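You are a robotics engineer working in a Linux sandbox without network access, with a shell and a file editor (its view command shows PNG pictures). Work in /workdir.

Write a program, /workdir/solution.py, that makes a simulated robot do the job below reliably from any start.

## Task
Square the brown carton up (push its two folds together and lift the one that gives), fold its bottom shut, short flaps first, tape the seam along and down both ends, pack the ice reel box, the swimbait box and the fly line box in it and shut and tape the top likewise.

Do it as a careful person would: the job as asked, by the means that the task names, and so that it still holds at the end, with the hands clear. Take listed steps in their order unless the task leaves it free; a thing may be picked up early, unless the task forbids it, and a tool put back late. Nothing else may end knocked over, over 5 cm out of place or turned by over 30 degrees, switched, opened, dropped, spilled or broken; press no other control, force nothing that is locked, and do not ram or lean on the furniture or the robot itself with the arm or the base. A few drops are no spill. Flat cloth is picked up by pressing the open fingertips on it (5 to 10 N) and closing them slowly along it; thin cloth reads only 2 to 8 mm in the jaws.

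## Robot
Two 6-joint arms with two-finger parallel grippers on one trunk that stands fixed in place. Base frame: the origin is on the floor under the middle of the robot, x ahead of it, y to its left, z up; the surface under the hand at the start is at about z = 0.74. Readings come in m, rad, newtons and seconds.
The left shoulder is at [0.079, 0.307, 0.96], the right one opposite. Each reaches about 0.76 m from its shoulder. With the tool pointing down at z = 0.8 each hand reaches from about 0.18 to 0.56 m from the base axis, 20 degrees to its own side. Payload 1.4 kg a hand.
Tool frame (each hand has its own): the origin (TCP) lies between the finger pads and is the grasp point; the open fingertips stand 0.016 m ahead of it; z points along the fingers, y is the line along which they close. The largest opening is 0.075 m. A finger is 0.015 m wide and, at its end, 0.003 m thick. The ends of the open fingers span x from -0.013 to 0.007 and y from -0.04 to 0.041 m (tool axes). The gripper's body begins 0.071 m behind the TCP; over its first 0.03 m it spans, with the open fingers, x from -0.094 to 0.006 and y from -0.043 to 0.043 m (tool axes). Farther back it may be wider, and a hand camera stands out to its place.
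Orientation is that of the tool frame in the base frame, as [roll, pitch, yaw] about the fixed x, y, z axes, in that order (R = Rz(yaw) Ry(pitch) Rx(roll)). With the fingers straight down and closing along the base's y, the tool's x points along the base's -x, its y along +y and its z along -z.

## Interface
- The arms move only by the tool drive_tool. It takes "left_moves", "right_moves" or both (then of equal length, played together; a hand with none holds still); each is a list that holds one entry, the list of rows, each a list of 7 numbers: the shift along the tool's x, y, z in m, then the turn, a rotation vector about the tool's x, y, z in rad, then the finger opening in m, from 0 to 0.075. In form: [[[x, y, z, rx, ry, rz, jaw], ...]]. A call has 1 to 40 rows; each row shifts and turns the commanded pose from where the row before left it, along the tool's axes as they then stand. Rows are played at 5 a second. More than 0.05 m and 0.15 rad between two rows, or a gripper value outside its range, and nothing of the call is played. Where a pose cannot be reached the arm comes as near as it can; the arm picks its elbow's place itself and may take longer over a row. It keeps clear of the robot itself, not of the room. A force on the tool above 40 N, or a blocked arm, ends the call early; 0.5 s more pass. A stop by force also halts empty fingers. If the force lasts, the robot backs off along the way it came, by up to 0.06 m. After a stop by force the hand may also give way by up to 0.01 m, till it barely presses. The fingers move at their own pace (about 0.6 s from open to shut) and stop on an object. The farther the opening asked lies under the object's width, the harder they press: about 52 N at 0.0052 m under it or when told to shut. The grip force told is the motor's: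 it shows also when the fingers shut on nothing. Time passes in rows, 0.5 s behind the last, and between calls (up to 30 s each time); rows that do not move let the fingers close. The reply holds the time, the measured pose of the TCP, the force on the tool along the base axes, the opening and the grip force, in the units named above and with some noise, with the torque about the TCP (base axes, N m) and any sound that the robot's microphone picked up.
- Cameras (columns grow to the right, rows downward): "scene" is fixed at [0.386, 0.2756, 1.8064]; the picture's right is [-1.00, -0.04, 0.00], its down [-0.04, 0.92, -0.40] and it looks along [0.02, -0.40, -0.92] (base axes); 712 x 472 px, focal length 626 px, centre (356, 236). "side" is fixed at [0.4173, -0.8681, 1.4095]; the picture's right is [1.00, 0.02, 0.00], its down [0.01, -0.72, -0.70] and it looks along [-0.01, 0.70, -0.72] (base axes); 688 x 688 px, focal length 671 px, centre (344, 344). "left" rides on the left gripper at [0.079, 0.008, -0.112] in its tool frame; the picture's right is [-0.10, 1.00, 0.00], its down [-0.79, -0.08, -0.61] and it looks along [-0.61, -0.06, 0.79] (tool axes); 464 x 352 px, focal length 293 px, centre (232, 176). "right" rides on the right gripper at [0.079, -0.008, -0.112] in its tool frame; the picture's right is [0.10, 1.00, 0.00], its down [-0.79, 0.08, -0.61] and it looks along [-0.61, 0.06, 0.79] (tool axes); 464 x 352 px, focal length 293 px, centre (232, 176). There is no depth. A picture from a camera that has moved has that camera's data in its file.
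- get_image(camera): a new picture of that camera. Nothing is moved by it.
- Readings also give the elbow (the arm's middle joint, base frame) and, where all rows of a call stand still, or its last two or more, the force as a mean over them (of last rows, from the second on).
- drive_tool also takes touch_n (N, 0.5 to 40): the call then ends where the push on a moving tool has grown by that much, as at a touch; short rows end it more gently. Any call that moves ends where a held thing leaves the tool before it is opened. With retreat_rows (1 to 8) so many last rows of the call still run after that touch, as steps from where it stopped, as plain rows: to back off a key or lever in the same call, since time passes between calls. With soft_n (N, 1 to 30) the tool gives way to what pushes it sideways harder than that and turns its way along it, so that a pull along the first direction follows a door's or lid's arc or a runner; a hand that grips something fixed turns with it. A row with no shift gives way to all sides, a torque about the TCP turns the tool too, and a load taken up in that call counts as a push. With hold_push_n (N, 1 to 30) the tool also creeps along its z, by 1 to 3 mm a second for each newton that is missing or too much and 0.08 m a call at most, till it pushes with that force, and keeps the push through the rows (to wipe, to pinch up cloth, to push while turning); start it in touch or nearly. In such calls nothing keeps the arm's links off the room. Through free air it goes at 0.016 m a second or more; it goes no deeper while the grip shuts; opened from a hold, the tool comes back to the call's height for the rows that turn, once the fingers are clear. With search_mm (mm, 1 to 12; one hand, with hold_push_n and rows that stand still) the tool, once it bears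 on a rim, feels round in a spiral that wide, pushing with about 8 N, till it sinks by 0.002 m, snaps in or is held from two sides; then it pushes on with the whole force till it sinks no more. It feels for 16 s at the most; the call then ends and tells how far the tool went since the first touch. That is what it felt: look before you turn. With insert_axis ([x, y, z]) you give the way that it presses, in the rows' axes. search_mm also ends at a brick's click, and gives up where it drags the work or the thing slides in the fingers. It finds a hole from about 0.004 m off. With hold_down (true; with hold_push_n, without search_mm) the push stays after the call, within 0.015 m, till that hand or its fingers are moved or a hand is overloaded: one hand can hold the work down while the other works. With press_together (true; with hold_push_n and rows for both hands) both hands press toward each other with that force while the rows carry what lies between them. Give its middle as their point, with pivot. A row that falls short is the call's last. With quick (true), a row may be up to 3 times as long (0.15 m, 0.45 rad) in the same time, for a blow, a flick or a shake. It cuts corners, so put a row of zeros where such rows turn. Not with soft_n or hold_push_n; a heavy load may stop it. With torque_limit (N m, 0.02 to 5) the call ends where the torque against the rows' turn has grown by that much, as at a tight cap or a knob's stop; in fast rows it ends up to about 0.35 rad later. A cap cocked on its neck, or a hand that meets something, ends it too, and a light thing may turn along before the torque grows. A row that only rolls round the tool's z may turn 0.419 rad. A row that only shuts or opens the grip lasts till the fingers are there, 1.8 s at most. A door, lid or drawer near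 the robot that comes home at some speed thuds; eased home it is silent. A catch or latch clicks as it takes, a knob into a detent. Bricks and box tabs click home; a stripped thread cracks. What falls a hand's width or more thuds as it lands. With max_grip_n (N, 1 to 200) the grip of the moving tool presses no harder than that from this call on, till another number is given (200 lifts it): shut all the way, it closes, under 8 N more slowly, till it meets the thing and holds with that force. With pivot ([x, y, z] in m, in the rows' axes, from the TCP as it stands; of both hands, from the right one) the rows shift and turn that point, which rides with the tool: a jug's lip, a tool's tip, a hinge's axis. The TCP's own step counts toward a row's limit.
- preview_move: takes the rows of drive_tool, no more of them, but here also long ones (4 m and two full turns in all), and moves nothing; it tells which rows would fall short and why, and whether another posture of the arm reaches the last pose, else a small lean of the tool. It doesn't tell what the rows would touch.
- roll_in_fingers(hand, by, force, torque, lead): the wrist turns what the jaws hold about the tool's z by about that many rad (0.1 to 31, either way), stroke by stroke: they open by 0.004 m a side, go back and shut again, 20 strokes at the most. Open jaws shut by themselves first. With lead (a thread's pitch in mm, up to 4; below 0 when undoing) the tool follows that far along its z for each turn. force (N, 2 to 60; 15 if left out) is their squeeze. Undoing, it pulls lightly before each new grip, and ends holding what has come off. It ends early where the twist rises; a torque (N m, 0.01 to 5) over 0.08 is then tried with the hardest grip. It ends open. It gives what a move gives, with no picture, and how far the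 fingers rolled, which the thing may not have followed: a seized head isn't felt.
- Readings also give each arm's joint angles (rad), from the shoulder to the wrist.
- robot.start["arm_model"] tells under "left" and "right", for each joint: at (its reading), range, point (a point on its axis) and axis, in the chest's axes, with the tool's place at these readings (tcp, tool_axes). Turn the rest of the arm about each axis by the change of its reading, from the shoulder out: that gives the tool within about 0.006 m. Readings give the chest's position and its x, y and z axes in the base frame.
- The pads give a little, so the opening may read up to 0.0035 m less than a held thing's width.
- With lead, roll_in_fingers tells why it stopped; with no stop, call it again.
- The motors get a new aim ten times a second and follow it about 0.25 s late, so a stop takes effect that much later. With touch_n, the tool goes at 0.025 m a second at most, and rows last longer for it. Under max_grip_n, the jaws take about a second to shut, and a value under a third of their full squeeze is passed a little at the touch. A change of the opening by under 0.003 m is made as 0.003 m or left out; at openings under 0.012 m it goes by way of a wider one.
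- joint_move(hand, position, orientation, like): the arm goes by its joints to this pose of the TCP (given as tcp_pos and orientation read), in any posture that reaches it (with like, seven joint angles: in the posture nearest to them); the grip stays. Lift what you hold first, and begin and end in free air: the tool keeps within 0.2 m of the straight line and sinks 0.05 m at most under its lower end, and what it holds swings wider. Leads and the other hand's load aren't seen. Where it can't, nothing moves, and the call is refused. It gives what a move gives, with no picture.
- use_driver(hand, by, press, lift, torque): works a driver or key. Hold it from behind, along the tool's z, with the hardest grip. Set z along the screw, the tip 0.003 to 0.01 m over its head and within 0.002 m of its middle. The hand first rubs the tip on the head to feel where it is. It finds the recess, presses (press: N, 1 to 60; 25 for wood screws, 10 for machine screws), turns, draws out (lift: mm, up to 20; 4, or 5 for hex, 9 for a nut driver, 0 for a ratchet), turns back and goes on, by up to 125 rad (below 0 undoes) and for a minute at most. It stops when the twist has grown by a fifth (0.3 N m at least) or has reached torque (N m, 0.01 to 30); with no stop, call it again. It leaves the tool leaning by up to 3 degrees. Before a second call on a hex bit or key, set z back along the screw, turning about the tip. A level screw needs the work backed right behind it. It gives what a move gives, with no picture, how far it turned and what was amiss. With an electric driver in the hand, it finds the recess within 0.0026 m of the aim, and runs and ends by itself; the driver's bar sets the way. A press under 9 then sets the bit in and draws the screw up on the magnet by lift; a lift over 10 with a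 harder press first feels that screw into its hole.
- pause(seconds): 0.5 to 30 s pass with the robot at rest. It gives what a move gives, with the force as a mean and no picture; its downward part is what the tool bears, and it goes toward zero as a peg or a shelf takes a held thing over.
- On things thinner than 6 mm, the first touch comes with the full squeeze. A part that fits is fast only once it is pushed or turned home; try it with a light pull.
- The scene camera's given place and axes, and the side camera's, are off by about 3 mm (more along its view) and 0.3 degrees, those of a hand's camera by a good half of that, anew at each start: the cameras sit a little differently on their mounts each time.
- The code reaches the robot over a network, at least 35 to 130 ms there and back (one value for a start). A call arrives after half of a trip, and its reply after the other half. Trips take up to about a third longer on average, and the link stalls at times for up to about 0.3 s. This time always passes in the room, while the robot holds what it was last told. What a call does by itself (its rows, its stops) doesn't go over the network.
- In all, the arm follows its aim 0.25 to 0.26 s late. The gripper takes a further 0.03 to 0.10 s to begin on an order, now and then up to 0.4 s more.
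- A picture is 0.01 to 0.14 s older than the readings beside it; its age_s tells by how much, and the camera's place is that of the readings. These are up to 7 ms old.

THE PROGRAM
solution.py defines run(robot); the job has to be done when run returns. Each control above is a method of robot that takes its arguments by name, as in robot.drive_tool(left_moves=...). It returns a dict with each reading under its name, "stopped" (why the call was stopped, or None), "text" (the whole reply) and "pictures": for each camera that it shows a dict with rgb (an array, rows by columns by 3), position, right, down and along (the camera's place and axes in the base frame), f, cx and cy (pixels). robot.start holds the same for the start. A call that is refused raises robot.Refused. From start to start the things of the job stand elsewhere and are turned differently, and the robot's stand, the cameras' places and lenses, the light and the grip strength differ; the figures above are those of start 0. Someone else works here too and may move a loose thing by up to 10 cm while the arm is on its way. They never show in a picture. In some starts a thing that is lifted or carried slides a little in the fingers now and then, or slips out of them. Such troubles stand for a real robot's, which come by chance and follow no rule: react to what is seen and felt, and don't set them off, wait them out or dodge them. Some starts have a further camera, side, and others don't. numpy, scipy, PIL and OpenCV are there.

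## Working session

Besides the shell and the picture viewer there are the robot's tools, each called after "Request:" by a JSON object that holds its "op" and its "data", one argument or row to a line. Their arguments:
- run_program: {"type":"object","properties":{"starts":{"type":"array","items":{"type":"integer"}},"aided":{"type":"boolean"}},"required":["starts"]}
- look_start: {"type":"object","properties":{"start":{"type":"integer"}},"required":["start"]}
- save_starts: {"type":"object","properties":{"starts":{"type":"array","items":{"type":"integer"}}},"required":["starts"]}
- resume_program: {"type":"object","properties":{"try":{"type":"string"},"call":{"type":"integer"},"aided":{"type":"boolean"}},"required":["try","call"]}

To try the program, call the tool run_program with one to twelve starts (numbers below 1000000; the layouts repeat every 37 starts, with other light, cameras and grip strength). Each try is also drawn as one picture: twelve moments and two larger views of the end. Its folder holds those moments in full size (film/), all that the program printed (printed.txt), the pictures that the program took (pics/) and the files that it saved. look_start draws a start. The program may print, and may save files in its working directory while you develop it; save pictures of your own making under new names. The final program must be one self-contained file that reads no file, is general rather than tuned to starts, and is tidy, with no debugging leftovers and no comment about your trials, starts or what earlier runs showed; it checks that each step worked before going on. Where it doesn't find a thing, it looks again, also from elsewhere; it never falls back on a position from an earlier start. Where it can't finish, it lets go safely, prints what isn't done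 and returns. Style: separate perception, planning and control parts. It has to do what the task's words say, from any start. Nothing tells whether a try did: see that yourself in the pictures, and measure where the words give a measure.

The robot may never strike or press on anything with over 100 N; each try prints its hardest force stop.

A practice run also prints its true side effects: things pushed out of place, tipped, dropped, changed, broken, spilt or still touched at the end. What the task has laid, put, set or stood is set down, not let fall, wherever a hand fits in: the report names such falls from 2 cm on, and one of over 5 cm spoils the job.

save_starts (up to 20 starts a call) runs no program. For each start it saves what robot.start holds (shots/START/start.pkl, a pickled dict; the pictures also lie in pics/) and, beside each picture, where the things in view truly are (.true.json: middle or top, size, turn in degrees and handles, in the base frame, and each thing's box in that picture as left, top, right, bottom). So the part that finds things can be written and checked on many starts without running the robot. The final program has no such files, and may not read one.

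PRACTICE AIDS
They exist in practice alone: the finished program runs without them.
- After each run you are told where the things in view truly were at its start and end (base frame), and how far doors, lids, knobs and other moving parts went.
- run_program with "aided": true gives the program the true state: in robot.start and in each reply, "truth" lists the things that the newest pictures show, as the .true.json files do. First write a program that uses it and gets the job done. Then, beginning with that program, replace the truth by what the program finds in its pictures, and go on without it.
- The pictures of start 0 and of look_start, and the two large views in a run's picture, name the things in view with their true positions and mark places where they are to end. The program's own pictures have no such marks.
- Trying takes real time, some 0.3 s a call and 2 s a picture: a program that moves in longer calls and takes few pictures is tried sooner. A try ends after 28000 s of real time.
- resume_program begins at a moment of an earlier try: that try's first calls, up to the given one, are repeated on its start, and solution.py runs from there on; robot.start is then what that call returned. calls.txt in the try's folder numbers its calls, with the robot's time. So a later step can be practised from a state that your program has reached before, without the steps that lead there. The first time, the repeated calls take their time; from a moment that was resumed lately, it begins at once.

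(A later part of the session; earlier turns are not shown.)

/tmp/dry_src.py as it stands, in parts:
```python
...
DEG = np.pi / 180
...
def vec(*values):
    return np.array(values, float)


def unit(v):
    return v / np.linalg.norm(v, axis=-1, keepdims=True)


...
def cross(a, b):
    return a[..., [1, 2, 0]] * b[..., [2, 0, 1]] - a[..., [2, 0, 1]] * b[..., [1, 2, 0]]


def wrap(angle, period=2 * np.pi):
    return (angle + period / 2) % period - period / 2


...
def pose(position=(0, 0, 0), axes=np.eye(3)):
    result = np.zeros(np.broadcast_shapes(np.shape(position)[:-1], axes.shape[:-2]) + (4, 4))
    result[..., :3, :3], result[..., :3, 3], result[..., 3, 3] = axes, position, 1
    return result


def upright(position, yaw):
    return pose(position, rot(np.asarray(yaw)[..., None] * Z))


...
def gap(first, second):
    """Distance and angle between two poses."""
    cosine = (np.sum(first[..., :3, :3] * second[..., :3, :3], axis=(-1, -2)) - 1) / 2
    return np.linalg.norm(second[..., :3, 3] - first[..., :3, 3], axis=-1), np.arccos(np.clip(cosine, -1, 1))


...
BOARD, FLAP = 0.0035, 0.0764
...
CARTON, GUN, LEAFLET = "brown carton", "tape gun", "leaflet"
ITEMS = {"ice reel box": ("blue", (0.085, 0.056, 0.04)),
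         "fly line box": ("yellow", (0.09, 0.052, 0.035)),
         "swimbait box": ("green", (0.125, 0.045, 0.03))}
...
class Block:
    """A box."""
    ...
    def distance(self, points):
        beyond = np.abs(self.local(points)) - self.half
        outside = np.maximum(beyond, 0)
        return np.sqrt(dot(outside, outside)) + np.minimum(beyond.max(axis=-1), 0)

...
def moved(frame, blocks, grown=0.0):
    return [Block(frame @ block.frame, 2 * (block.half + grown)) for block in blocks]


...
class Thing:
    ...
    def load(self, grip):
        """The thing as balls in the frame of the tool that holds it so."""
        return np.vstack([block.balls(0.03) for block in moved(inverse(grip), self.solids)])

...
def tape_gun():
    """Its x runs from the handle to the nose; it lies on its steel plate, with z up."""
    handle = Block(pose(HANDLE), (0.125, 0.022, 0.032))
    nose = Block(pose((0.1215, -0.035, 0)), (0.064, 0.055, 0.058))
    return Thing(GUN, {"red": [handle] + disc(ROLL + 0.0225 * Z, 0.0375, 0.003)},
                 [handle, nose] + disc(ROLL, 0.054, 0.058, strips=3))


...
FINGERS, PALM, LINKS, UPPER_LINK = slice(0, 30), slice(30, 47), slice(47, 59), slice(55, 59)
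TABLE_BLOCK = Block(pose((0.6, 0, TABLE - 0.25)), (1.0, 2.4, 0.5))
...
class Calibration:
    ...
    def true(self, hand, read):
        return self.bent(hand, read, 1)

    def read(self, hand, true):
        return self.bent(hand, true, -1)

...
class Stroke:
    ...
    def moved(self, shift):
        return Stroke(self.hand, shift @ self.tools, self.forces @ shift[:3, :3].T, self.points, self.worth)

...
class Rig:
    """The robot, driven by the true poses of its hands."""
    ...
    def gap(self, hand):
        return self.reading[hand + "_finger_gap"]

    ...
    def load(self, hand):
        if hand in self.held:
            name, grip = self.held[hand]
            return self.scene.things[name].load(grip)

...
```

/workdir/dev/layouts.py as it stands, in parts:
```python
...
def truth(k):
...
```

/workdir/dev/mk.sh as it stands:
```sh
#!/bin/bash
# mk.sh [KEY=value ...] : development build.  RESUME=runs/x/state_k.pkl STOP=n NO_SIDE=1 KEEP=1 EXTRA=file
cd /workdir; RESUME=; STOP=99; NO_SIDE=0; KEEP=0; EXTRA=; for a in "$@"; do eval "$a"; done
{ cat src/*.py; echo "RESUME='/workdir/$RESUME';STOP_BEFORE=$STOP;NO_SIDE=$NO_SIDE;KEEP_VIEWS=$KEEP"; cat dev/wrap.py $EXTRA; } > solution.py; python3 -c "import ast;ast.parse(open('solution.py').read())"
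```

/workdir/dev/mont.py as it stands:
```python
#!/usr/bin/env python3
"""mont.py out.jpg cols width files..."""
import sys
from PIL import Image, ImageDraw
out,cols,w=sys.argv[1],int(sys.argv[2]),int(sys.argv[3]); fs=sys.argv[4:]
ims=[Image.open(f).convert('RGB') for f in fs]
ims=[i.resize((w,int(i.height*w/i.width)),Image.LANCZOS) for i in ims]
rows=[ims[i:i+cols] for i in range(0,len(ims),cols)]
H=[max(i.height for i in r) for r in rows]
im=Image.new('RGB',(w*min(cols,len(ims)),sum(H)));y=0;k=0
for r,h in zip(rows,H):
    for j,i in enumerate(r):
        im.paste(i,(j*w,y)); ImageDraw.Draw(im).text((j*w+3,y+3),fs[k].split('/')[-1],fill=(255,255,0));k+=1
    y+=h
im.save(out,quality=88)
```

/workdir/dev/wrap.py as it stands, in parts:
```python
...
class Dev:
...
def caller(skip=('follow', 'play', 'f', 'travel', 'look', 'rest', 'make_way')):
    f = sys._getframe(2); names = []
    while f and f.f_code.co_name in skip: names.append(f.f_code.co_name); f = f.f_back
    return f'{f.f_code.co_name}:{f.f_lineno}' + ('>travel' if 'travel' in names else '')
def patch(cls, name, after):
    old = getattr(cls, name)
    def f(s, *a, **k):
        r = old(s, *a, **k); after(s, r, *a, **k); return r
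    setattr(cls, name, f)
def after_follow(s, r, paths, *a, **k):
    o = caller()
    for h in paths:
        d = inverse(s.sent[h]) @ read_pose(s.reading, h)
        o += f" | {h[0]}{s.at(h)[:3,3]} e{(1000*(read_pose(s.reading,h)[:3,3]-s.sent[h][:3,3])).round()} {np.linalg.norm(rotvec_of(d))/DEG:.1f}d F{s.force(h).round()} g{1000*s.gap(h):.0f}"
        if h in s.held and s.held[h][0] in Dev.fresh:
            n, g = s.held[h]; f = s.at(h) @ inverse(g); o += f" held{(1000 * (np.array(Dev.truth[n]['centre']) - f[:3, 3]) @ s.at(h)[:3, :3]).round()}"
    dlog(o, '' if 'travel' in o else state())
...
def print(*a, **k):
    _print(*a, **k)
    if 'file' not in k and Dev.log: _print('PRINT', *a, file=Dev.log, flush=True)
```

```bash
cd /workdir; grep -v '>travel' runs/045_start7/log.txt | cut -c1-260 | awk '/===== 5/{p=1} p' | head -120
```

```text
[135 249s] ===== 5 folding the bottom's short flaps real=296
[139 253s]    fit brown carton 288 304 0.95
[139 253s] LOC brown carton (0.361,-0.187,0.867,-72) ['sc', 'si', 'ri'] err[-0.2  0.6  1. ] +0.2d lean-4.1 up[-2.  1. -0. -1.]  w86 b 1 0 0 -0 t -0 0 0 0 @0.436,-0.170,0.866 y107 t90
[140 255s] pinch_carry:2199 | r[ 0.315 -0.085  0.959] e[ 0. -1. -3.] 1.1d F[0. 1. 1.] g30 w86 b 1 0 0 -0 t -0 0 0 0 @0.436,-0.170,0.866 y107 t90
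[141 257s] fingers right 2.6mm 55.8N
[142 259s] pinch_carry:2201 | r[ 0.336 -0.121  0.959] e[-1. -2. -5.] 1.3d F[ 0. -0.  0.] g3 w87 b 1 -1 0 -0 t -0 0 0 0 @0.480,-0.141,0.867 y134 t89
[143 260s] pinch_carry:2202 | r[ 0.335 -0.12   0.958] e[-1. -1. -4.] 1.2d F[-0.  1.  2.] g3 w87 b 1 -1 0 -0 t -0 0 0 0 @0.480,-0.140,0.866 y134 t89
[144 261s] fingers right 29.6mm 0.0N
[145 263s] pinch_carry:2205 | r[ 0.313 -0.14   0.996] e[ 1.  0. -4.] 1.0d F[-1.  1. -0.] g30 w87 b 1 -1 0 -0 t -0 0 0 0 @0.479,-0.142,0.866 y134 t90
[149 264s]    fit brown carton 357 407 0.88
[149 264s] LOC brown carton (0.432,-0.213,0.867,-39) ['ri', 'sc', 'si'] err[0.7 0.6 1. ] +0.7d lean-3.8 up[ 2.  3. -1. -1.]  w87 b 1 1 0 -0 t -0 0 0 0 @0.483,-0.157,0.866 y141 t90
[153 268s]    fit brown carton 254 365 0.70
[153 268s]    find brown carton 257 369 0.70 3
[153 268s] LOC brown carton (0.435,-0.196,0.867,-38) ['sc', 'si', 'ri'] err[ 0.6  5.4 -4. ] +2.2d lean-4.4 up[ 4. -2. -3. -5.]  w87 b 1 0 0 -0 t -0 0? 3 -2 @0.486,-0.145,0.871 y139 t90
PRINT trying again: the brown carton is not where it was
[154 271s] withdraw:1918 | r[ 0.32  -0.18   1.087] e[-1. -1. -6.] 0.7d F[-1.  0. -1.] g30 w87 b 1 -0 0 -0 t -0 0? 1 -1 @0.485,-0.149,0.866 y138 t90
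[158 276s]    fit brown carton 291 303 0.96
[158 276s] LOC brown carton (0.431,-0.204,0.867,-41) ['sc', 'si'] err[ 0.4 -0.3  1. ] +0.3d lean-4.0 up[ 1. -0. -1. -1.]  w87? b 1? -0 0? -0 t -0? 0? 1? -1 @0.485,-0.149,0.866 y138 t90
[158 276s]    fit tape gun 75 84 0.89
[158 276s] LOC tape gun (0.367,-0.594,0.769,12) ['sc', 'si'] err[2.6 2.3 0. ] +1.5d tilt0 
[158 276s]    fit ice reel box 14 22 0.64
[158 276s] LOC ice reel box (0.315,0.250,0.760,-158) ['sc', 'si'] err[-7.   3.5  0. ] -0.3d tilt0 
[158 276s]    fit fly line box 14 19 0.74
[158 276s] LOC fly line box (0.541,0.223,0.757,91) ['sc', 'si'] err[-5.   4.9  0.5] -0.4d tilt0 
[158 276s]    fit swimbait box 11 20 0.55
[158 276s] LOC swimbait box (0.444,0.251,0.755,-92) ['sc', 'si'] err[-3.2  7.8  0. ] +0.4d tilt0 
[162 281s]    fit brown carton 317 366 0.87
[162 281s] LOC brown carton (0.431,-0.204,0.867,-41) ['sc', 'si', 'ri'] err[-0.  -0.8  1. ] +0.3d lean-3.7 up[ 1. -1. -2. -0.]  w87 b 1 -0 0 -0 t -0 0? 1 -1 @0.485,-0.149,0.866 y138 t90
[163 288s] fold:2246 | r[ 0.44  -0.269  0.912] e[11. -4. 11.] 3.5d F[ 2. -1.  5.] g0 w87 b 108 -0 -1 -0 t -0 0 0 0 @0.475,-0.143,0.866 y138 t90
[164 292s] pause (4,) w87 b 108 -0 -1 -0 t -0 0 0 0 @0.475,-0.143,0.866 y138 t90
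[165 295s] fold:2249 | r[ 0.465 -0.286  0.995] e[ 3.  0. -3.] 0.5d F[ 0.  0. -2.] g0 w87 b 62 -0 -1 -0 t -0 0 0 0 @0.481,-0.145,0.866 y140 t90
[169 302s]    fit brown carton 386 509 0.76
[169 302s] LOC brown carton (0.431,-0.201,0.867,-40) ['ri', 'sc', 'si'] err[ 3.3 -0.9  1. ] -0.2d lean-4.1 up[58.  2. -2.  3.]  w87 b 62 -0 -1 -0 t -0 0 0 0 @0.481,-0.145,0.866 y140 t90
[173 311s]    fit brown carton 295 342 0.86
[173 311s] LOC brown carton (0.430,-0.201,0.867,-39) ['sc', 'si', 'ri'] err[1.  0.6 1. ] +0.6d lean-3.6 up[57.  0.  4. -1.]  w87 b 62 -0 -1 -0 t -0 0 0 0 @0.481,-0.145,0.866 y140 t90
[174 315s] crease:2259 | r[ 0.479 -0.285  0.894] e[1. 0. 2.] 0.2d F[-1.  0.  3.] g60 w87 b 125 -0 -1 -0 t -0 0 0 0 @0.481,-0.145,0.866 y140 t90
[175 316s] crease:2262 | r[ 0.479 -0.286  0.893] e[0. 1. 1.] 0.4d F[-2. -1.  1.] g48 w87 b 127 -0 -1 -0 t -0 0 0 0 @0.482,-0.147,0.866 y141 t90
[176 318s]    ! ['stopped in row 1 (right hand): the held thing left the tool; the commanded pose is now the measured one']
PRINT trying again: stopped in row 1 (right hand): the held thing left the tool; the commanded pose is now the measured one
[177 320s] withdraw:1918 | r[ 0.48  -0.286  0.983] e[0. 1. 1.] 0.2d F[-2. -0. -0.] g36 w87 b 76 -0 -1 -0 t -0 0 0 0 @0.485,-0.150,0.866 y140 t90
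[180 324s]    fit brown carton 304 317 0.96
[180 324s] LOC brown carton (0.430,-0.232,0.867,-50) ['sc', 'si'] err[0.3 1.4 1. ] -10.0d lean-3.1 up[57.  0. -1. -2.]  w88 b 76 -0 -1? -1 t -0? 0? 0? 0 @0.491,-0.187,0.866 y130 t90
[180 324s]    fit tape gun 76 84 0.90
[180 324s] LOC tape gun (0.367,-0.594,0.769,12) ['sc', 'si'] err[2.6 2.4 0. ] +1.5d tilt0 
[180 324s]    fit ice reel box 13 22 0.59
[180 324s] LOC ice reel box (0.315,0.250,0.760,-158) ['sc', 'si'] err[-7.   3.5  0. ] -0.3d tilt0 
[180 324s]    fit fly line box 16 22 0.73
[180 324s] LOC fly line box (0.541,0.223,0.757,91) ['sc', 'si'] err[-5.   4.9  0.5] -0.4d tilt0 
[180 324s]    fit swimbait box 14 22 0.64
[180 324s] LOC swimbait box (0.444,0.251,0.755,-92) ['sc', 'si'] err[-3.2  7.8  0. ] +0.4d tilt0 
[184 332s]    fit brown carton 337 362 0.93
[184 332s] LOC brown carton (0.430,-0.233,0.867,-50) ['sc', 'si', 'ri'] err[0.  1.1 1. ] +0.6d lean-3.0 up[57.  2. -2. -2.]  w88 b 76 -0 -1 -1 t -0 0? 0 0 @0.491,-0.187,0.866 y130 t90
[185 334s] pinch_carry:2199 | r[ 0.347 -0.154  0.963] e[-0.  1.  1.] 0.4d F[ 1. -1.  0.] g29 w88 b 76 -0 -1 -1 t -0 0? 0 0 @0.491,-0.187,0.866 y130 t90
[186 335s] fingers right 2.6mm 56.2N
[187 338s] pinch_carry:2201 | r[ 0.334 -0.121  0.964] e[-3. -2. -0.] 0.4d F[-1. -0.  0.] g3 w88 b 76 -1 -1 -1 t -0 0? 1 0 @0.478,-0.141,0.866 y134 t90
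[188 338s] pinch_carry:2202 | r[ 0.335 -0.12   0.963] e[-2. -1.  1.] 0.3d F[ 0. -0.  3.] g3 w88 b 76 -1 -1 -1 t -0 0? 1 0 @0.479,-0.140,0.866 y134 t90
[189 340s] fingers right 29.6mm 0.2N
[190 341s] pinch_carry:2205 | r[ 0.314 -0.139  1.001] e[1. 2. 1.] 0.4d F[-1. -0. -0.] g30 w88 b 76 -1 -1 -1 t -0 0? 1 0 @0.479,-0.140,0.866 y134 t90
[194 345s]    fit brown carton 398 520 0.77
[194 345s] LOC brown carton (0.430,-0.197,0.867,-44) ['ri', 'sc', 'si'] err[0.3 1.3 1. ] +0.5d lean-3.2 up[58.  2. -2.  3.]  w88 b 76 1 -1 -1 t -0 0 1 0 @0.486,-0.146,0.866 y135 t90
[199 351s]    fit brown carton 306 360 0.85
[199 351s] LOC brown carton (0.430,-0.198,0.867,-45) ['sc', 'si', 'ri'] err[ 1.2 -0.5  1. ] +0.1d lean-3.7 up[57.  2.  5. -1.]  w88 b 76 1 -1 -1 t -0 0? 1 0 @0.486,-0.146,0.866 y135 t90
[200 355s] crease:2259 | r[ 0.467 -0.288  0.892] e[-3. -0.  0.] 0.5d F[-0. -0.  2.] g60 w87 b 125 1 -1 -1 t -0 0? 1 0 @0.486,-0.146,0.866 y136 t90
[201 356s] crease:2262 | r[ 0.467 -0.288  0.89 ] e[-4.  0. -1.] 0.5d F[ 0. -0.  2.] g47 w87 b 130 1 -1 -1 t -0 0? 1 0 @0.486,-0.146,0.866 y136 t90
[202 358s] crease:2262 | r[ 0.468 -0.29   0.89 ] e[-4.  0. -1.] 0.9d F[1. 0. 4.] g34 w86 b 141 1 -1 -1 t -0 0? 1 0 @0.483,-0.142,0.866 y136 t90
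[203 358s] crease:2262 | r[ 0.471 -0.292  0.89 ] e[-4.  1. -2.] 1.1d F[-2. -0.  1.] g26 w86 b 148 1 -1 -1 t -0 0? 1 0 @0.484,-0.143,0.866 y136 t90
[204 368s] pause (9,) w86 b 148 1 -1 -1 t -0 0? 1 0 @0.484,-0.143,0.866 y136 t90
[205 370s] crease:2265 | r[ 0.463 -0.29   1.018] e[-3. -1. -3.] 1.1d F[ 2. -0.  1.] g60 w87 b 100 1 -1 -1 t -0 0? 1 0 @0.485,-0.147,0.866 y137 t90
[209 373s]    fit brown carton 344 406 0.85
[209 373s] LOC brown carton (0.432,-0.199,0.867,-43) ['ri', 'sc', 'si'] err[ 2.8 -0.2  1. ] -0.2d lean-4.0 up[88.  2.  1.  3.]  w87 b 100 1 -1 -1 t -0 0 1 0 @0.485,-0.147,0.866 y137 t90
[213 379s]    fit brown carton 355 407 0.87
[213 379s] LOC brown carton (0.431,-0.198,0.867,-43) ['sc', 'si', 'ri'] err[1.2 1.9 1. ] -0.1d lean-3.1 up[88.  2. -1.  0.]  w87 b 100 1 -1 -1 t -0 0 1 0 @0.485,-0.147,0.866 y137 t90
[214 385s] fold:2246 | r[ 0.392 -0.127  0.927] e[-1. 20. 19.] 7.6d F[-4.  1. 17.] g0 w88 b 90 66 -1 -1 t -0 0 4 -3 @0.508,-0.167,0.866 y136 t90
[215 390s] pause (4,) w88 b 90 66 -1 -1 t -0 0 4 -3 @0.509,-0.167,0.866 y136 t90
[216 393s] fold:2249 | r[ 0.387 -0.117  0.997] e[ 1.  1. -3.] 0.8d F[-0. -1.  0.] g0 w88 b 90 37 -1 -1 t -0 0 1 -1 @0.516,-0.176,0.866 y135 t90
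[220 396s]    fit brown carton 389 539 0.72
[220 396s] LOC brown carton (0.460,-0.230,0.867,-44) ['ri', 'sc', 'si'] err[ 0.6 -1.5  1. ] +0.7d lean-3.1 up[88. 58. -3.  4.]  w88 b 90 37 -1 -1 t -0 0 1 -1 @0.516,-0.176,0.866 y135 t90
[224 401s]    fit brown carton 262 394 0.66
[224 401s]    find brown carton 263 392 0.67 3
[224 401s] LOC brown carton (0.462,-0.225,0.867,-42) ['sc', 'si', 'le'] err[1.  3.8 1. ] +3.0d lean-4.3 up[88. 58. -2.  1.]  w88 b 90 37 -1 -1 t -0 0 1 -1 @0.516,-0.176,0.866 y135 t90
[225 404s] pinch_carry:2199 | l[ 0.444 -0.103  0.966] e[-2.  1.  0.] 0.6d F[-2.  2. -0.] g30 w88 b 90 37 -1 -1 t -0 0 1 -1 @0.516,-0.176,0.866 y135 t90
[226 405s] fingers left 2.6mm 55.4N
[227 408s] pinch_carry:2201 | l[ 0.417 -0.068  0.967] e[ 2. -1. -1.] 0.6d F[ 2. -2.  0.] g3 w88 b 90 37 -3 -1 t -0 0 1 -1 @0.483,-0.147,0.867 y135 t90
[228 408s] pinch_carry:2202 | l[ 0.417 -0.067  0.966] e[1. 0. 1.] 0.6d F[ 2. -1.  4.] g3 w88 b 90 37 -3 -1 t -0 0 1 -1 @0.482,-0.147,0.867 y135 t90
[229 410s] fingers left 29.6mm 0.1N
[230 411s] pinch_carry:2205 | l[ 0.395 -0.045  1.002] e[ 1. -1. -2.] 0.5d F[ 1. -2.  1.] g30 w88 b 90 37 -1 -1 t -0 0 1 -1 @0.482,-0.147,0.866 y135 t90
[234 412s]    fit brown carton 384 520 0.74
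[234 412s] LOC brown carton (0.428,-0.200,0.867,-45) ['ri', 'sc', 'si'] err[ 2.5 -0.4  1. ] -0.3d lean-1.9 up[88. 59. -3.  3.]  w88 b 90 37 -1 -1 t -0 0 1 -1 @0.482,-0.147,0.866 y135 t90
[239 424s]    fit brown carton 375 432 0.87
[239 424s] LOC brown carton (0.426,-0.203,0.867,-45) ['sc', 'si', 'ri'] err[ 0.4 -3.6  1. ] +0.3d lean-2.3 up[88. 59. -3.  2.]  w88 b 90 37 -1 -1 t -0 0? 1 -1 @0.482,-0.147,0.866 y135 t90
[240 428s] crease:2259 | r[ 0.332 -0.162  0.895] e[-3. -0.  3.] 0.5d F[0. 0. 5.] g61 w88 b 89 56 -1 -1 t -0 0? 1 -1 @0.476,-0.141,0.873 y135 t90
[241 428s] crease:2262 | r[ 0.33  -0.161  0.894] e[-3. -0.  2.] 0.9d F[1. 0. 7.] g59 w88 b 89 57 -1 -1 t -0 0? 1 -0 @0.476,-0.140,0.874 y135 t90
[242 429s] crease:2262 | r[ 0.329 -0.16   0.894] e[-3. -1.  2.] 0.8d F[ 1.  1. 10.] g58 w88 b 89 58 -1 -1 t -0 0? 1 0 @0.475,-0.140,0.874 y135 t90
[243 430s] crease:2262 | r[ 0.325 -0.156  0.894] e[-4. -0.  2.] 1.0d F[ 2. -0.  5.] g58 w88 b 89 59 -1 -1 t -0 0? 1 0 @0.472,-0.137,0.877 y135 t90
[244 440s] pause (9,) w88 b 89 59 -1 -1 t -0 0? 1 0 @0.472,-0.136,0.877 y135 t90
[245 442s] crease:2265 | r[ 0.328 -0.163  1.021] e[-2. -1. -2.] 0.9d F[ 1. -0.  1.] g60 w88 b 89 37 -1 -1 t -0 0? 1 0 @0.477,-0.138,0.866 y136 t90
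[249 447s]    fit brown carton 399 458 0.87
[249 447s] LOC brown carton (0.422,-0.190,0.867,-43) ['ri', 'sc', 'si'] err[0.6 1.  1. ] +0.4d lean-3.0 up[88. 88. -2. -1.]  w88 b 89 37 -1 -1 t -0 -0 1 0 @0.477,-0.138,0.866 y136 t90
[250 449s] pause (0.5,) w88 b 89 37 -1 -1 t -0 -0 1 0 @0.477,-0.138,0.866 y136 t90
[250 449s] ===== 6 folding the bottom's long flaps real=559
[254 456s]    fit brown carton 300 411 0.73
[254 456s] LOC brown carton (0.422,-0.189,0.867,-44) ['sc', 'si', 'ri'] err[1.1 1.6 1. ] -0.3d lean-3.2 up[88. 88. -2. -2.]  w88 b 89 37 -1 -1 t -0 -0 1 0 @0.477,-0.138,0.866 y136 t90
[255 464s] fold:2246 | r[ 0.465 -0.125  0.968] e[65. 48. 64.] 24.9d F[-5.  6. 35.] g0 w87 b 89 37 5 -1 t -0 -0 -8 3 @0.464,-0.151,0.866 y136 t90
[256 468s] pause (4,) w87 b 89 37 5 -1 t -0 -0 -8 3 @0.464,-0.151,0.866 y136 t90
[257 472s] fold:2249 | r[ 0.448 -0.139  0.993] e[-1.  1. -3.] 1.1d F[-0.  0. -2.] g0 w87 b 89 37 2 -1 t -0 -0 -1 2 @0.447,-0.168,0.866 y138 t90
[261 475s]    fit brown carton 95 423 0.22
[261 475s]    find brown carton 141 469 0.30 3
[261 475s]    find brown carton 146 463 0.32 3
[262 482s]    ! ['stopped in row 13 (right hand): the force on the tool passed its limit at 44 N (the readings are from after the stop); the commanded pose is now the measured one']
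PRINT trying again: stopped in row 13 (right hand): the force on the tool passed its limit at 44 N (the readings are from after the stop); the commanded pose is now the measured one
[263 484s] withdraw:1918 | r[ 0.362 -0.26   1.069] e[ -5.  -4. -21.] 5.9d F[-1. -0. -3.] g0 w87 b 89 37 1 -3 t -0 0 2 -7 @0.472,-0.146,0.926 y136 t89
[267 488s]    fit brown carton 21 300 0.07
[267 488s]    find brown carton 196 342 0.57 2
[267 488s] LOC brown carton (0.365,-0.320,0.867,-54) ['sc', 'si'] err[-0.3 -0.4  1. ] +0.8d lean-3.1 up[88. 88. 50. -1.]  w87 b 89 37 1 -1 t -0 0 2? -7 @0.429,-0.277,0.866 y126 t90
[267 488s]    fit tape gun 77 84 0.92
[267 488s] LOC tape gun (0.367,-0.594,0.769,11) ['sc', 'si'] err[2.6 2.3 0. ] +1.5d tilt0 
[267 488s]    fit ice reel box 13 22 0.59
[267 488s] LOC ice reel box (0.315,0.250,0.760,-158) ['sc', 'si'] err[-7.   3.5  0. ] -0.3d tilt0 
[267 488s]    fit fly line box 17 22 0.77
[267 488s] LOC fly line box (0.541,0.223,0.757,91) ['sc', 'si'] err[-5.   4.9  0.5] -0.4d tilt0 
```

```bash
cd /workdir; ls runs/045_start7 runs/045_start7/film; ls runs/045_start7/pics | wc -l; ls runs/045_start7/pics | sed -n '100,112p'; python3 -c "
import json
t=json.load(open('shots/5/pics/000_scene.true.json')) if 0 else None
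import glob
f=glob.glob('shots/5/**/*scene*.true.json',recursive=True)[0]
t=json.load(open(f))
t=t if isinstance(t,list) else t.get('things',t)
for x in t[:8]: print(x)
"; cat dev/fits.py; cat dev/crop.py | head -30
```

```text
runs/045_start7:
calls.txt
film
film.png
fits.pkl
log.txt
pics
printed.txt
solution.py
state_0.pkl
state_1.pkl
state_2.pkl
state_3.pkl
state_4.pkl
state_5.pkl
state_6.pkl
state_7.pkl

runs/045_start7/film:
00_0s.png
01_74s.png
02_152s.png
03_247s.png
04_332s.png
05_396s.png
06_488s.png
07_561s.png
08_607s.png
09_635s.png
10_705s.png
11_759s.png
360
119_scene.png
120_side.json
120_side.png
121_left.json
121_left.png
122_right.json
122_right.png
135_left.json
135_left.png
138_right.json
138_right.png
139_scene.json
139_scene.png
{'name': 'brown carton', 'centre': [0.411, -0.037, 0.742], 'size': [0.22, 0.101, 0.004], 'yaw': -76.0, 'tilt': 0, 'foot_top_z': [0.74, 0.743]}
{'name': 'ice reel box', 'centre': [0.404, 0.22, 0.76], 'size': [0.085, 0.056, 0.04], 'yaw': -75.0, 'tilt': 0, 'foot_top_z': [0.74, 0.78], 'box': [248, 248, 306, 288]}
{'name': 'brown carton inside', 'top': [0.367, -0.048, 0.818], 'size': [0.208, 0.138], 'yaw': -76.0}
{'name': 'swimbait box', 'centre': [0.392, 0.356, 0.755], 'size': [0.125, 0.045, 0.03], 'yaw': 152.0, 'tilt': 0, 'foot_top_z': [0.74, 0.77], 'box': [207, 240, 280, 263]}
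{'name': 'fly line box', 'centre': [0.561, 0.262, 0.757], 'size': [0.09, 0.052, 0.035], 'yaw': 23.0, 'tilt': 0, 'foot_top_z': [0.74, 0.775], 'box': [323, 236, 377, 269]}
{'name': 'brown carton left bottom flap', 'centre': [0.32, -0.024, 0.748], 'handles': [[0.297, -0.055, 0.749]], 'moves': 'turns', 'axis': [0.25, -0.97, 0.03], 'pivot': [0.357, -0.015, 0.748], 'now': 0.0, 'shut_open': [90.0, 0.0], 'box': [224, 313, 338, 360]}
{'name': 'brown carton front bottom flap', 'centre': [0.325, -0.059, 0.742], 'handles': [[0.287, -0.032, 0.742]], 'moves': 'turns', 'axis': [-0.25, 0.97, 0.0], 'pivot': [0.362, -0.05, 0.742], 'now': 0.0, 'shut_open': [90.0, 0.0], 'box': [221, 329, 330, 391]}
{'name': 'brown carton left wall', 'centre': [0.402, -0.003, 0.748], 'moves': 'turns', 'axis': [-0.97, -0.25, 0.0], 'pivot': [0.421, -0.076, 0.749], 'now': 2.0, 'shut_open': [90.0, 0.0], 'box': [271, 298, 394, 342]}
"""library: records(run_dir) -> list of (call, kind, truth, views, thing, args, result); views are rebuilt lazily with views_of"""
import sys,json,glob,pickle,os;sys.path[:0]=['/workdir','/workdir/dev']
exec(open('/workdir/dev/vis.py').read())
class Stub:
    def __init__(s,f):s.f=f
    def camera(s,c,g):return s.f
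def sums(run):
    f=run+'/sums.pkl'
    if not os.path.exists(f): pickle.dump({int(cv2.imread(p).astype(np.int64).sum()):p for p in glob.glob(os.path.abspath(run)+'/pics/*.png')},open(f,'wb'))
    return pickle.load(open(f,'rb'))
def records(run):
    class U(pickle.Unpickler):
        def persistent_load(s,p): return (run,*p[1:]) if isinstance(p,tuple) else globals().get(p)
    out=[];h=open(run+'/fits.pkl','rb')
    while h.peek(1): out.append(U(h).load())
    return out
def views_of(recipes):
    V=[]
    for run,camera,frame,total,pic,arms in recipes:
        f=sums(run)[total];v=View(camera,{**pic,'rgb':cv2.imread(f)[...,::-1]},Stub(frame),[np.float64(a) for a in arms]);v.file=f;V.append(v)
    return V
def crop(view,im,centre,half,scale,w=300):
    c=(view.project(np.array(centre))+.5)*scale;h=half*view.focal/max(view.depth(np.array(centre)),.05)*scale;k=w/(2*h)
    i=cv2.warpAffine(im,np.array([[k,0,-k*(c[0]-h)],[0,k,-k*(c[1]-h)]]),(w,w),flags=cv2.INTER_AREA);cv2.putText(i,os.path.basename(view.file)[:-4],(3,14),0,.45,(0,255,255));return i
def show(views,thing,hiding,half=None,cols=4,w=300,within=.003,out='/workdir/v/a.jpg'):
    (colour,parts),=thing.parts.items();blocks=moved(thing.frame,parts);ims=[];half=half or 1.2*np.linalg.norm(thing.corners(),axis=1).max()
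    for v in views:
        o=Outline(v,blocks,hiding).search(colour,within)
        if len(o.pixels):
            k=max(2,int(w/(2*half*o.scale)));i=crop(v,draw(v,[o],scale=k),thing.frame[:3,3],half,k,w);h,n=agreement([o],blocks);cv2.putText(i,f'{h}/{n}',(3,30),0,.45,(0,255,255));ims.append(i)
    sheet(ims[:16],cols,w,out)
if __name__=='__main__':
    run,call=sys.argv[1],int(sys.argv[2]);name=sys.argv[3] if len(sys.argv)>3 else ''
    r=[r for r in records(run) if r[0]==call and name in r[4].name][-1];hiding=r[5][0] if r[1]=='refined' else r[5][1]
    show(views_of(r[3]),r[6],hiding,w=int(sys.argv[4]) if len(sys.argv)>4 else 300)
#!/usr/bin/env python3
"""crop.py x y z half cols w files... : crops round a 3D point"""
import sys,json,numpy as np,cv2
P=np.array(sys.argv[1:4],float);half=float(sys.argv[4]);cols,w=map(int,sys.argv[5:7]);ims=[]
for f in sys.argv[7:]:
    c=json.load(open(f[:-4]+'.json'));d=P-c['position'];z=d@c['along'];u=c['cx']+c['f']*(d@c['right'])/z;v=c['cy']+c['f']*(d@c['down'])/z;h=half*c['f']/z;k=w/(2*h)
    i=cv2.warpAffine(cv2.imread(f),np.array([[k,0,-k*(u-h)],[0,k,-k*(v-h)]]),(w,w),flags=cv2.INTER_CUBIC);cv2.putText(i,f.split('/')[-1][:-4],(3,14),0,.45,(0,255,255));ims.append(i)
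ims+=[0*ims[0]]*(-len(ims)%cols);cv2.imwrite('/workdir/v/a.jpg',np.vstack([np.hstack(ims[k:k+cols]) for k in range(0,len(ims),cols)]),[1,88])
```

```bash
cd /workdir; ls runs/045_start7/pics/*.png | xargs -n1 basename | awk -F_ '$1>=160 && $1<=252' | tr '\n' ' '; cd runs/045_start7/pics; python3 /workdir/dev/mont.py /workdir/v/a.jpg 3 440 167_right.png 207_right.png 218_right.png 247_right.png 219_scene.png 220_side.png
```

```text
162_scene.png 163_side.png 164_right.png 172_right.png 173_scene.png 174_side.png 176_scene.png 177_side.png 178_right.png 182_scene.png 183_side.png 185_scene.png 186_side.png 187_right.png 193_right.png 194_scene.png 195_side.png 197_scene.png 198_side.png 199_right.png 205_scene.png 206_side.png 208_scene.png 209_side.png 210_right.png 218_right.png 219_scene.png 220_side.png 223_scene.png 224_side.png 225_right.png 234_right.png 235_scene.png 236_side.png 238_scene.png 239_side.png 240_right.png 245_right.png 246_scene.png 247_side.png 249_scene.png 250_side.png 251_left.png Traceback (most recent call last):
  File "/workdir/dev/mont.py", line 6, in <module>
    ims=[Image.open(f).convert('RGB') for f in fs]
         ~~~~~~~~~~^^^
    fp = builtins.open(filename, "rb")
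FileNotFoundError: [Errno 2] No such file or directory: '167_right.png'
```

```bash
cd /workdir/runs/045_start7/pics; ls *.png | awk -F_ '$1>=250 && $1<=300' | tr '\n' ' '; python3 /workdir/dev/mont.py /workdir/v/a.jpg 3 464 193_right.png 218_right.png 234_right.png 245_right.png 246_scene.png 247_side.png
```

```text
250_side.png 251_left.png 259_right.png 260_scene.png 261_side.png 264_scene.png 265_side.png 266_right.png 275_right.png 276_scene.png 277_side.png 280_scene.png 281_side.png 282_right.png 287_right.png 288_scene.png 289_side.png 294_scene.png 295_side.png 298_scene.png 299_side.png 300_left.png 
```

View /workdir/v/a.jpg

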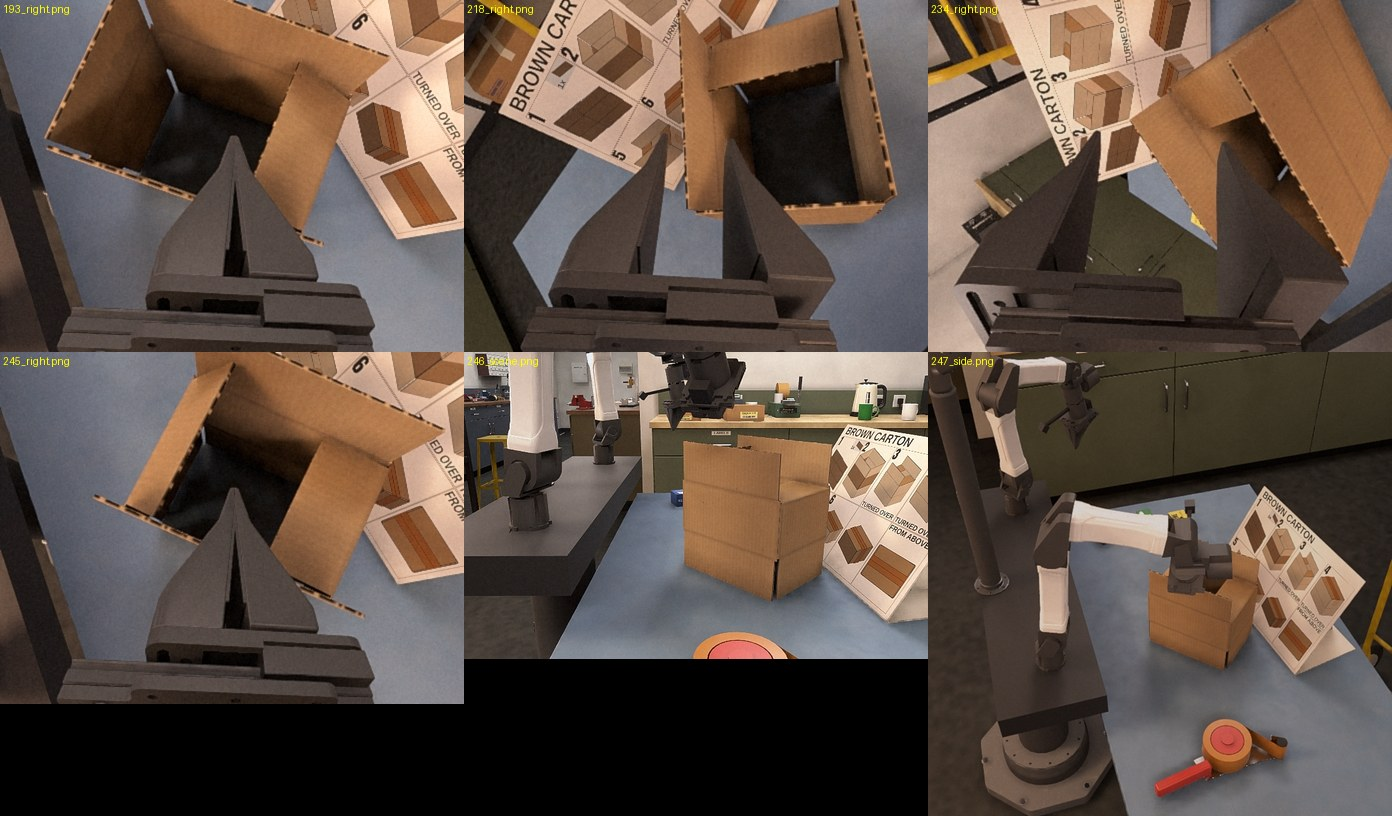

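```bash
cd /workdir; python3 - <<'E'
s=open('dev/wrap.py').read()
s=s.replace("def after_follow(",'''def true_blocks():
    out = {}
    for n, t in Dev.truth.items():
        if 'pivot' in t:
            c, a = np.array(t['centre']), unit(np.array(t['axis'], float)); o = c - t['pivot']; o = unit(o - a * (o @ a))
            short = n.split()[0] in ('left', 'right')
            size = (FLAP, (0.143 if short else 0.213), BOARD) if 'flap' in n else ((0.15, 0.0934, BOARD) if short else (0.22, 0.101, BOARD))
            out[''.join(w[0] for w in n.split()) + ('' if n in Dev.fresh else '?')] = Block(pose(c, np.column_stack([o, a, cross(o, a)])), size)
        elif n in ITEMS and t['tilt'] < 10: out[n[:3]] = Block(upright(vec(*t['centre']), t['yaw'] * DEG), ITEMS[n][1])
        elif n == GUN and t['tilt'] < 10:
            for k, b in enumerate(moved(upright(vec(*t['centre']), t['yaw'] * DEG), tape_gun().solids)): out[f'gun{min(k,2)}' + "'" * (k - 2)] = b
    out['table'] = TABLE_BLOCK
    return out
def contacts(rig, h, near=.003):
    balls = rig.balls(h); o = ''
    for n, b in true_blocks().items():
        if h in rig.held and n[:3] in rig.held[h][0]: continue
        d = b.distance(balls[:, :3]) - balls[:, 3]
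        for g, sl in (('f', FINGERS), ('P', PALM), ('L', LINKS), ('H', slice(59, None))):
            if len(d[sl]) and d[sl].min() < near: k = d[sl].argmin(); o += f" {g}{k % 15 if g == 'f' else k}:{n}{1000*d[sl].min():+.0f}"
    return o
def after_follow(''')
s=s.replace("""g{1000*s.gap(h):.0f}\"""","""g{1000*s.gap(h):.0f}{contacts(s, h)}\"""")
s=s.replace("patch(Rig, 'follow', after_follow)","""patch(Rig, 'follow', after_follow)
_follow = Rig.follow
def f(s, paths, *a, **k):
    who = caller().split(':')[0]; n = len(next(iter(paths.values())))
    if who not in SPLIT.split(',') or n < 4 or 'travel' in caller(): return _follow(s, paths, *a, **k)
    for i in range(0, n, 2): r = _follow(s, {h: p[i:i + 2] for h, p in paths.items()}, *a, **k)
    return r
Rig.follow = f""")
open('dev/wrap.py','w').write(s)
s=open('dev/mk.sh').read()
s=s.replace('EXTRA=;','EXTRA=; SPLIT=;').replace("KEEP_VIEWS=$KEEP","KEEP_VIEWS=$KEEP;SPLIT='$SPLIT'")
open('dev/mk.sh','w').write(s)
E
grep '=====' runs/045_start7/log.txt runs/045_start0/log.txt; sed -n '1,3p;130,140p' runs/045_start7/calls.txt | cut -c1-150; wc -l runs/045_start7/calls.txt; grep -v '>travel' runs/045_start0/log.txt | cut -c1-200 | awk '/===== 5/{p=1} p' | grep -E 'fold:|crease:|PRINT|=====' | head -40
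```

```text
runs/045_start7/log.txt:[1 1s] ===== 0 finding the things real=1
runs/045_start7/log.txt:[33 74s] ===== 1 making room real=72
runs/045_start7/log.txt:[83 144s] ===== 2 laying the carton straight real=155
runs/045_start7/log.txt:[96 164s] ===== 3 squaring the carton up real=181
runs/045_start7/log.txt:[118 216s] ===== 4 standing the carton bottom up real=247
runs/045_start7/log.txt:[135 249s] ===== 5 folding the bottom's short flaps real=296
runs/045_start7/log.txt:[250 449s] ===== 6 folding the bottom's long flaps real=559
runs/045_start7/log.txt:[303 555s] ===== 7 taping the bottom real=699
runs/045_start0/log.txt:[1 1s] ===== 0 finding the things real=1
runs/045_start0/log.txt:[37 69s] ===== 1 making room real=72
runs/045_start0/log.txt:[75 128s] ===== 2 laying the carton straight real=144
runs/045_start0/log.txt:[87 144s] ===== 3 squaring the carton up real=166
runs/045_start0/log.txt:[108 195s] ===== 4 standing the carton bottom up real=229
runs/045_start0/log.txt:[124 224s] ===== 5 folding the bottom's short flaps real=274
runs/045_start0/log.txt:[280 464s] ===== 6 folding the bottom's long flaps real=611
runs/045_start0/log.txt:[358 611s] ===== 7 taping the bottom real=793
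1 1.1 s pause
2 2.9 s drive_tool
3 5.7 s drive_tool
130 243.8 s drive_tool
131 246.3 s drive_tool
132 246.4 s get_image
133 246.5 s get_image
134 246.6 s get_image
135 248.7 s pause
136 253.3 s drive_tool
137 253.4 s get_image
138 253.5 s get_image
139 253.6 s get_image
140 255.2 s drive_tool
371 runs/045_start7/calls.txt
[124 224s] ===== 5 folding the bottom's short flaps real=274
PRINT trying again: the brown carton is not where it was
PRINT trying again: the brown carton is not where it was
PRINT trying again: too many attempts have failed
[208 331s] fold:2246 | r[ 0.421 -0.244  0.914] e[11. -9.  8.] 3.7d F[-0. -1.  6.] g0 w87 b 117 -1 -2 -0 t -0 0 1 0 @0.469,-0.114,0.866 y131 t90
[210 339s] fold:2249 | r[ 0.442 -0.264  0.992] e[ 2.  0. -1.] 1.1d F[ 0.  1. -2.] g0 w87 b 68 -1 -2 -0 t -0 0 1 0 @0.475,-0.121,0.866 y136 t90
[220 352s] crease:2259 | r[ 0.459 -0.261  0.894] e[-2.  1.  2.] 0.5d F[1. 0. 3.] g60 w87 b 129 -1 -2 -0 t -0 0 1 0 @0.475,-0.121,0.866 y136 t90
PRINT trying again: stopped in row 1 (right hand): the held thing left the tool; the commanded pose is now the measured one
[230 366s] crease:2259 | r[ 0.473 -0.28   0.894] e[ 0. -0.  2.] 0.2d F[1. 0. 2.] g60 w87 b 131 -1 -1 -0 t -0 0 1 0 @0.486,-0.136,0.866 y136 t90
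[231 367s] crease:2262 | r[ 0.473 -0.279  0.893] e[-1.  1.  1.] 0.3d F[-2.  0.  0.] g48 w87 b 132 -1 -1 -0 t -0 0 1 0 @0.487,-0.139,0.866 y137 t90
[232 368s] crease:2262 | r[ 0.475 -0.281  0.892] e[-0.  0.  1.] 0.3d F[-1.  1.  0.] g36 w87 b 141 -1 -1 -0 t -0 0 1 0 @0.485,-0.136,0.866 y137 t90
[233 369s] crease:2262 | r[ 0.478 -0.284  0.892] e[-0.  1.  1.] 0.3d F[2. 1. 3.] g26 w87 b 151 -1 -1 -0 t -0 0 1 0 @0.484,-0.136,0.866 y137 t90
[235 381s] crease:2265 | r[ 0.469 -0.282  1.019] e[-0. -1. -1.] 0.7d F[ 0. -1.  0.] g60 w87 b 102 -1 -1 -0 t -0 0 1 0 @0.487,-0.141,0.866 y138 t90
[244 400s] fold:2246 | r[ 0.4   -0.124  0.923] e[12. 24. 24.] 9.1d F[-6.  2. 20.] g0 w89 b 92 54 -1 -0 t -0 0 13 -3 @0.526,-0.163,0.865 y135 t89
[246 408s] fold:2249 | r[ 0.387 -0.119  1.   ] e[ 0. -1. -2.] 0.7d F[ 1. -1. -1.] g0 w88 b 92 29 -1 -0 t -0 0 1 -0 @0.535,-0.183,0.866 y133 t90
[270 443s] crease:2259 | r[ 0.339 -0.153  0.896] e[-3. -2.  4.] 0.3d F[ 2.  0. 10.] g61 w88 b 91 59 -1 -0 t -0 0 0 0 @0.482,-0.133,0.873 y135 t90
[271 444s] crease:2262 | r[ 0.339 -0.153  0.896] e[-3. -2.  4.] 0.3d F[ 0.  0. 10.] g61 w88 b 91 59 -1 -0 t -0 0 0 0 @0.482,-0.133,0.874 y135 t90
[272 445s] crease:2262 | r[ 0.337 -0.151  0.896] e[-2. -2.  4.] 0.5d F[ 0.  0. 11.] g60 w88 b 91 60 -1 -0 t -0 0 0 1 @0.481,-0.132,0.874 y135 t90
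[273 445s] crease:2262 | r[ 0.334 -0.148  0.896] e[-2. -3.  4.] 0.4d F[ 2. -1. 10.] g60 w88 b 91 61 -1 -0 t -0 0 0 1 @0.479,-0.130,0.877 y135 t90
[275 458s] crease:2265 | r[ 0.334 -0.153  1.02 ] e[-3. -1. -2.] 1.0d F[1. 0. 0.] g58 w88 b 91 57 -1 -0 t -0 0 0 1 @0.480,-0.129,1.042 y134 t106
[280 464s] ===== 6 folding the bottom's long flaps real=611
PRINT trying again: the brown carton is not where it was
[324 542s] fold:2246 | r[ 0.476 -0.129  0.968] e[66. 47. 63.] 25.1d F[-1.  8. 31.] g0 w87 b 91 32 1 -8 t -0 1 3 -22 @0.347,-0.267,0.866 y-45 t92
[326 550s] fold:2249 | r[ 0.456 -0.144  0.991] e[-1.  3. -1.] 1.6d F[-0.  1. -1.] g0 w88 b 91 32 1 2 t -1 1 3 -10 @0.341,-0.276,0.866 y-44 t90
[351 597s] fold:2246 | r[ 0.404 -0.213  0.925] e[14.  1. 13.] 5.9d F[-2. -3. 12.] g0 w92 b 91 31 2 1 t -1 2 -12 12 @0.442,-0.174,0.865 y-62 t90
[353 605s] fold:2249 | r[ 0.38  -0.237  0.999] e[-2.  1. -4.] 0.9d F[-1. -0. -1.] g0 w92 b 91 31 2 1 t -1 1 -7 5 @0.443,-0.173,0.866 y-63 t90
[358 611s] ===== 7 taping the bottom real=793
PRINT trying again: the brown carton is not where it was
PRINT FAILED 7 taping the bottom = old(s, *a, **k); after(s, r, *a, **k); return r
```

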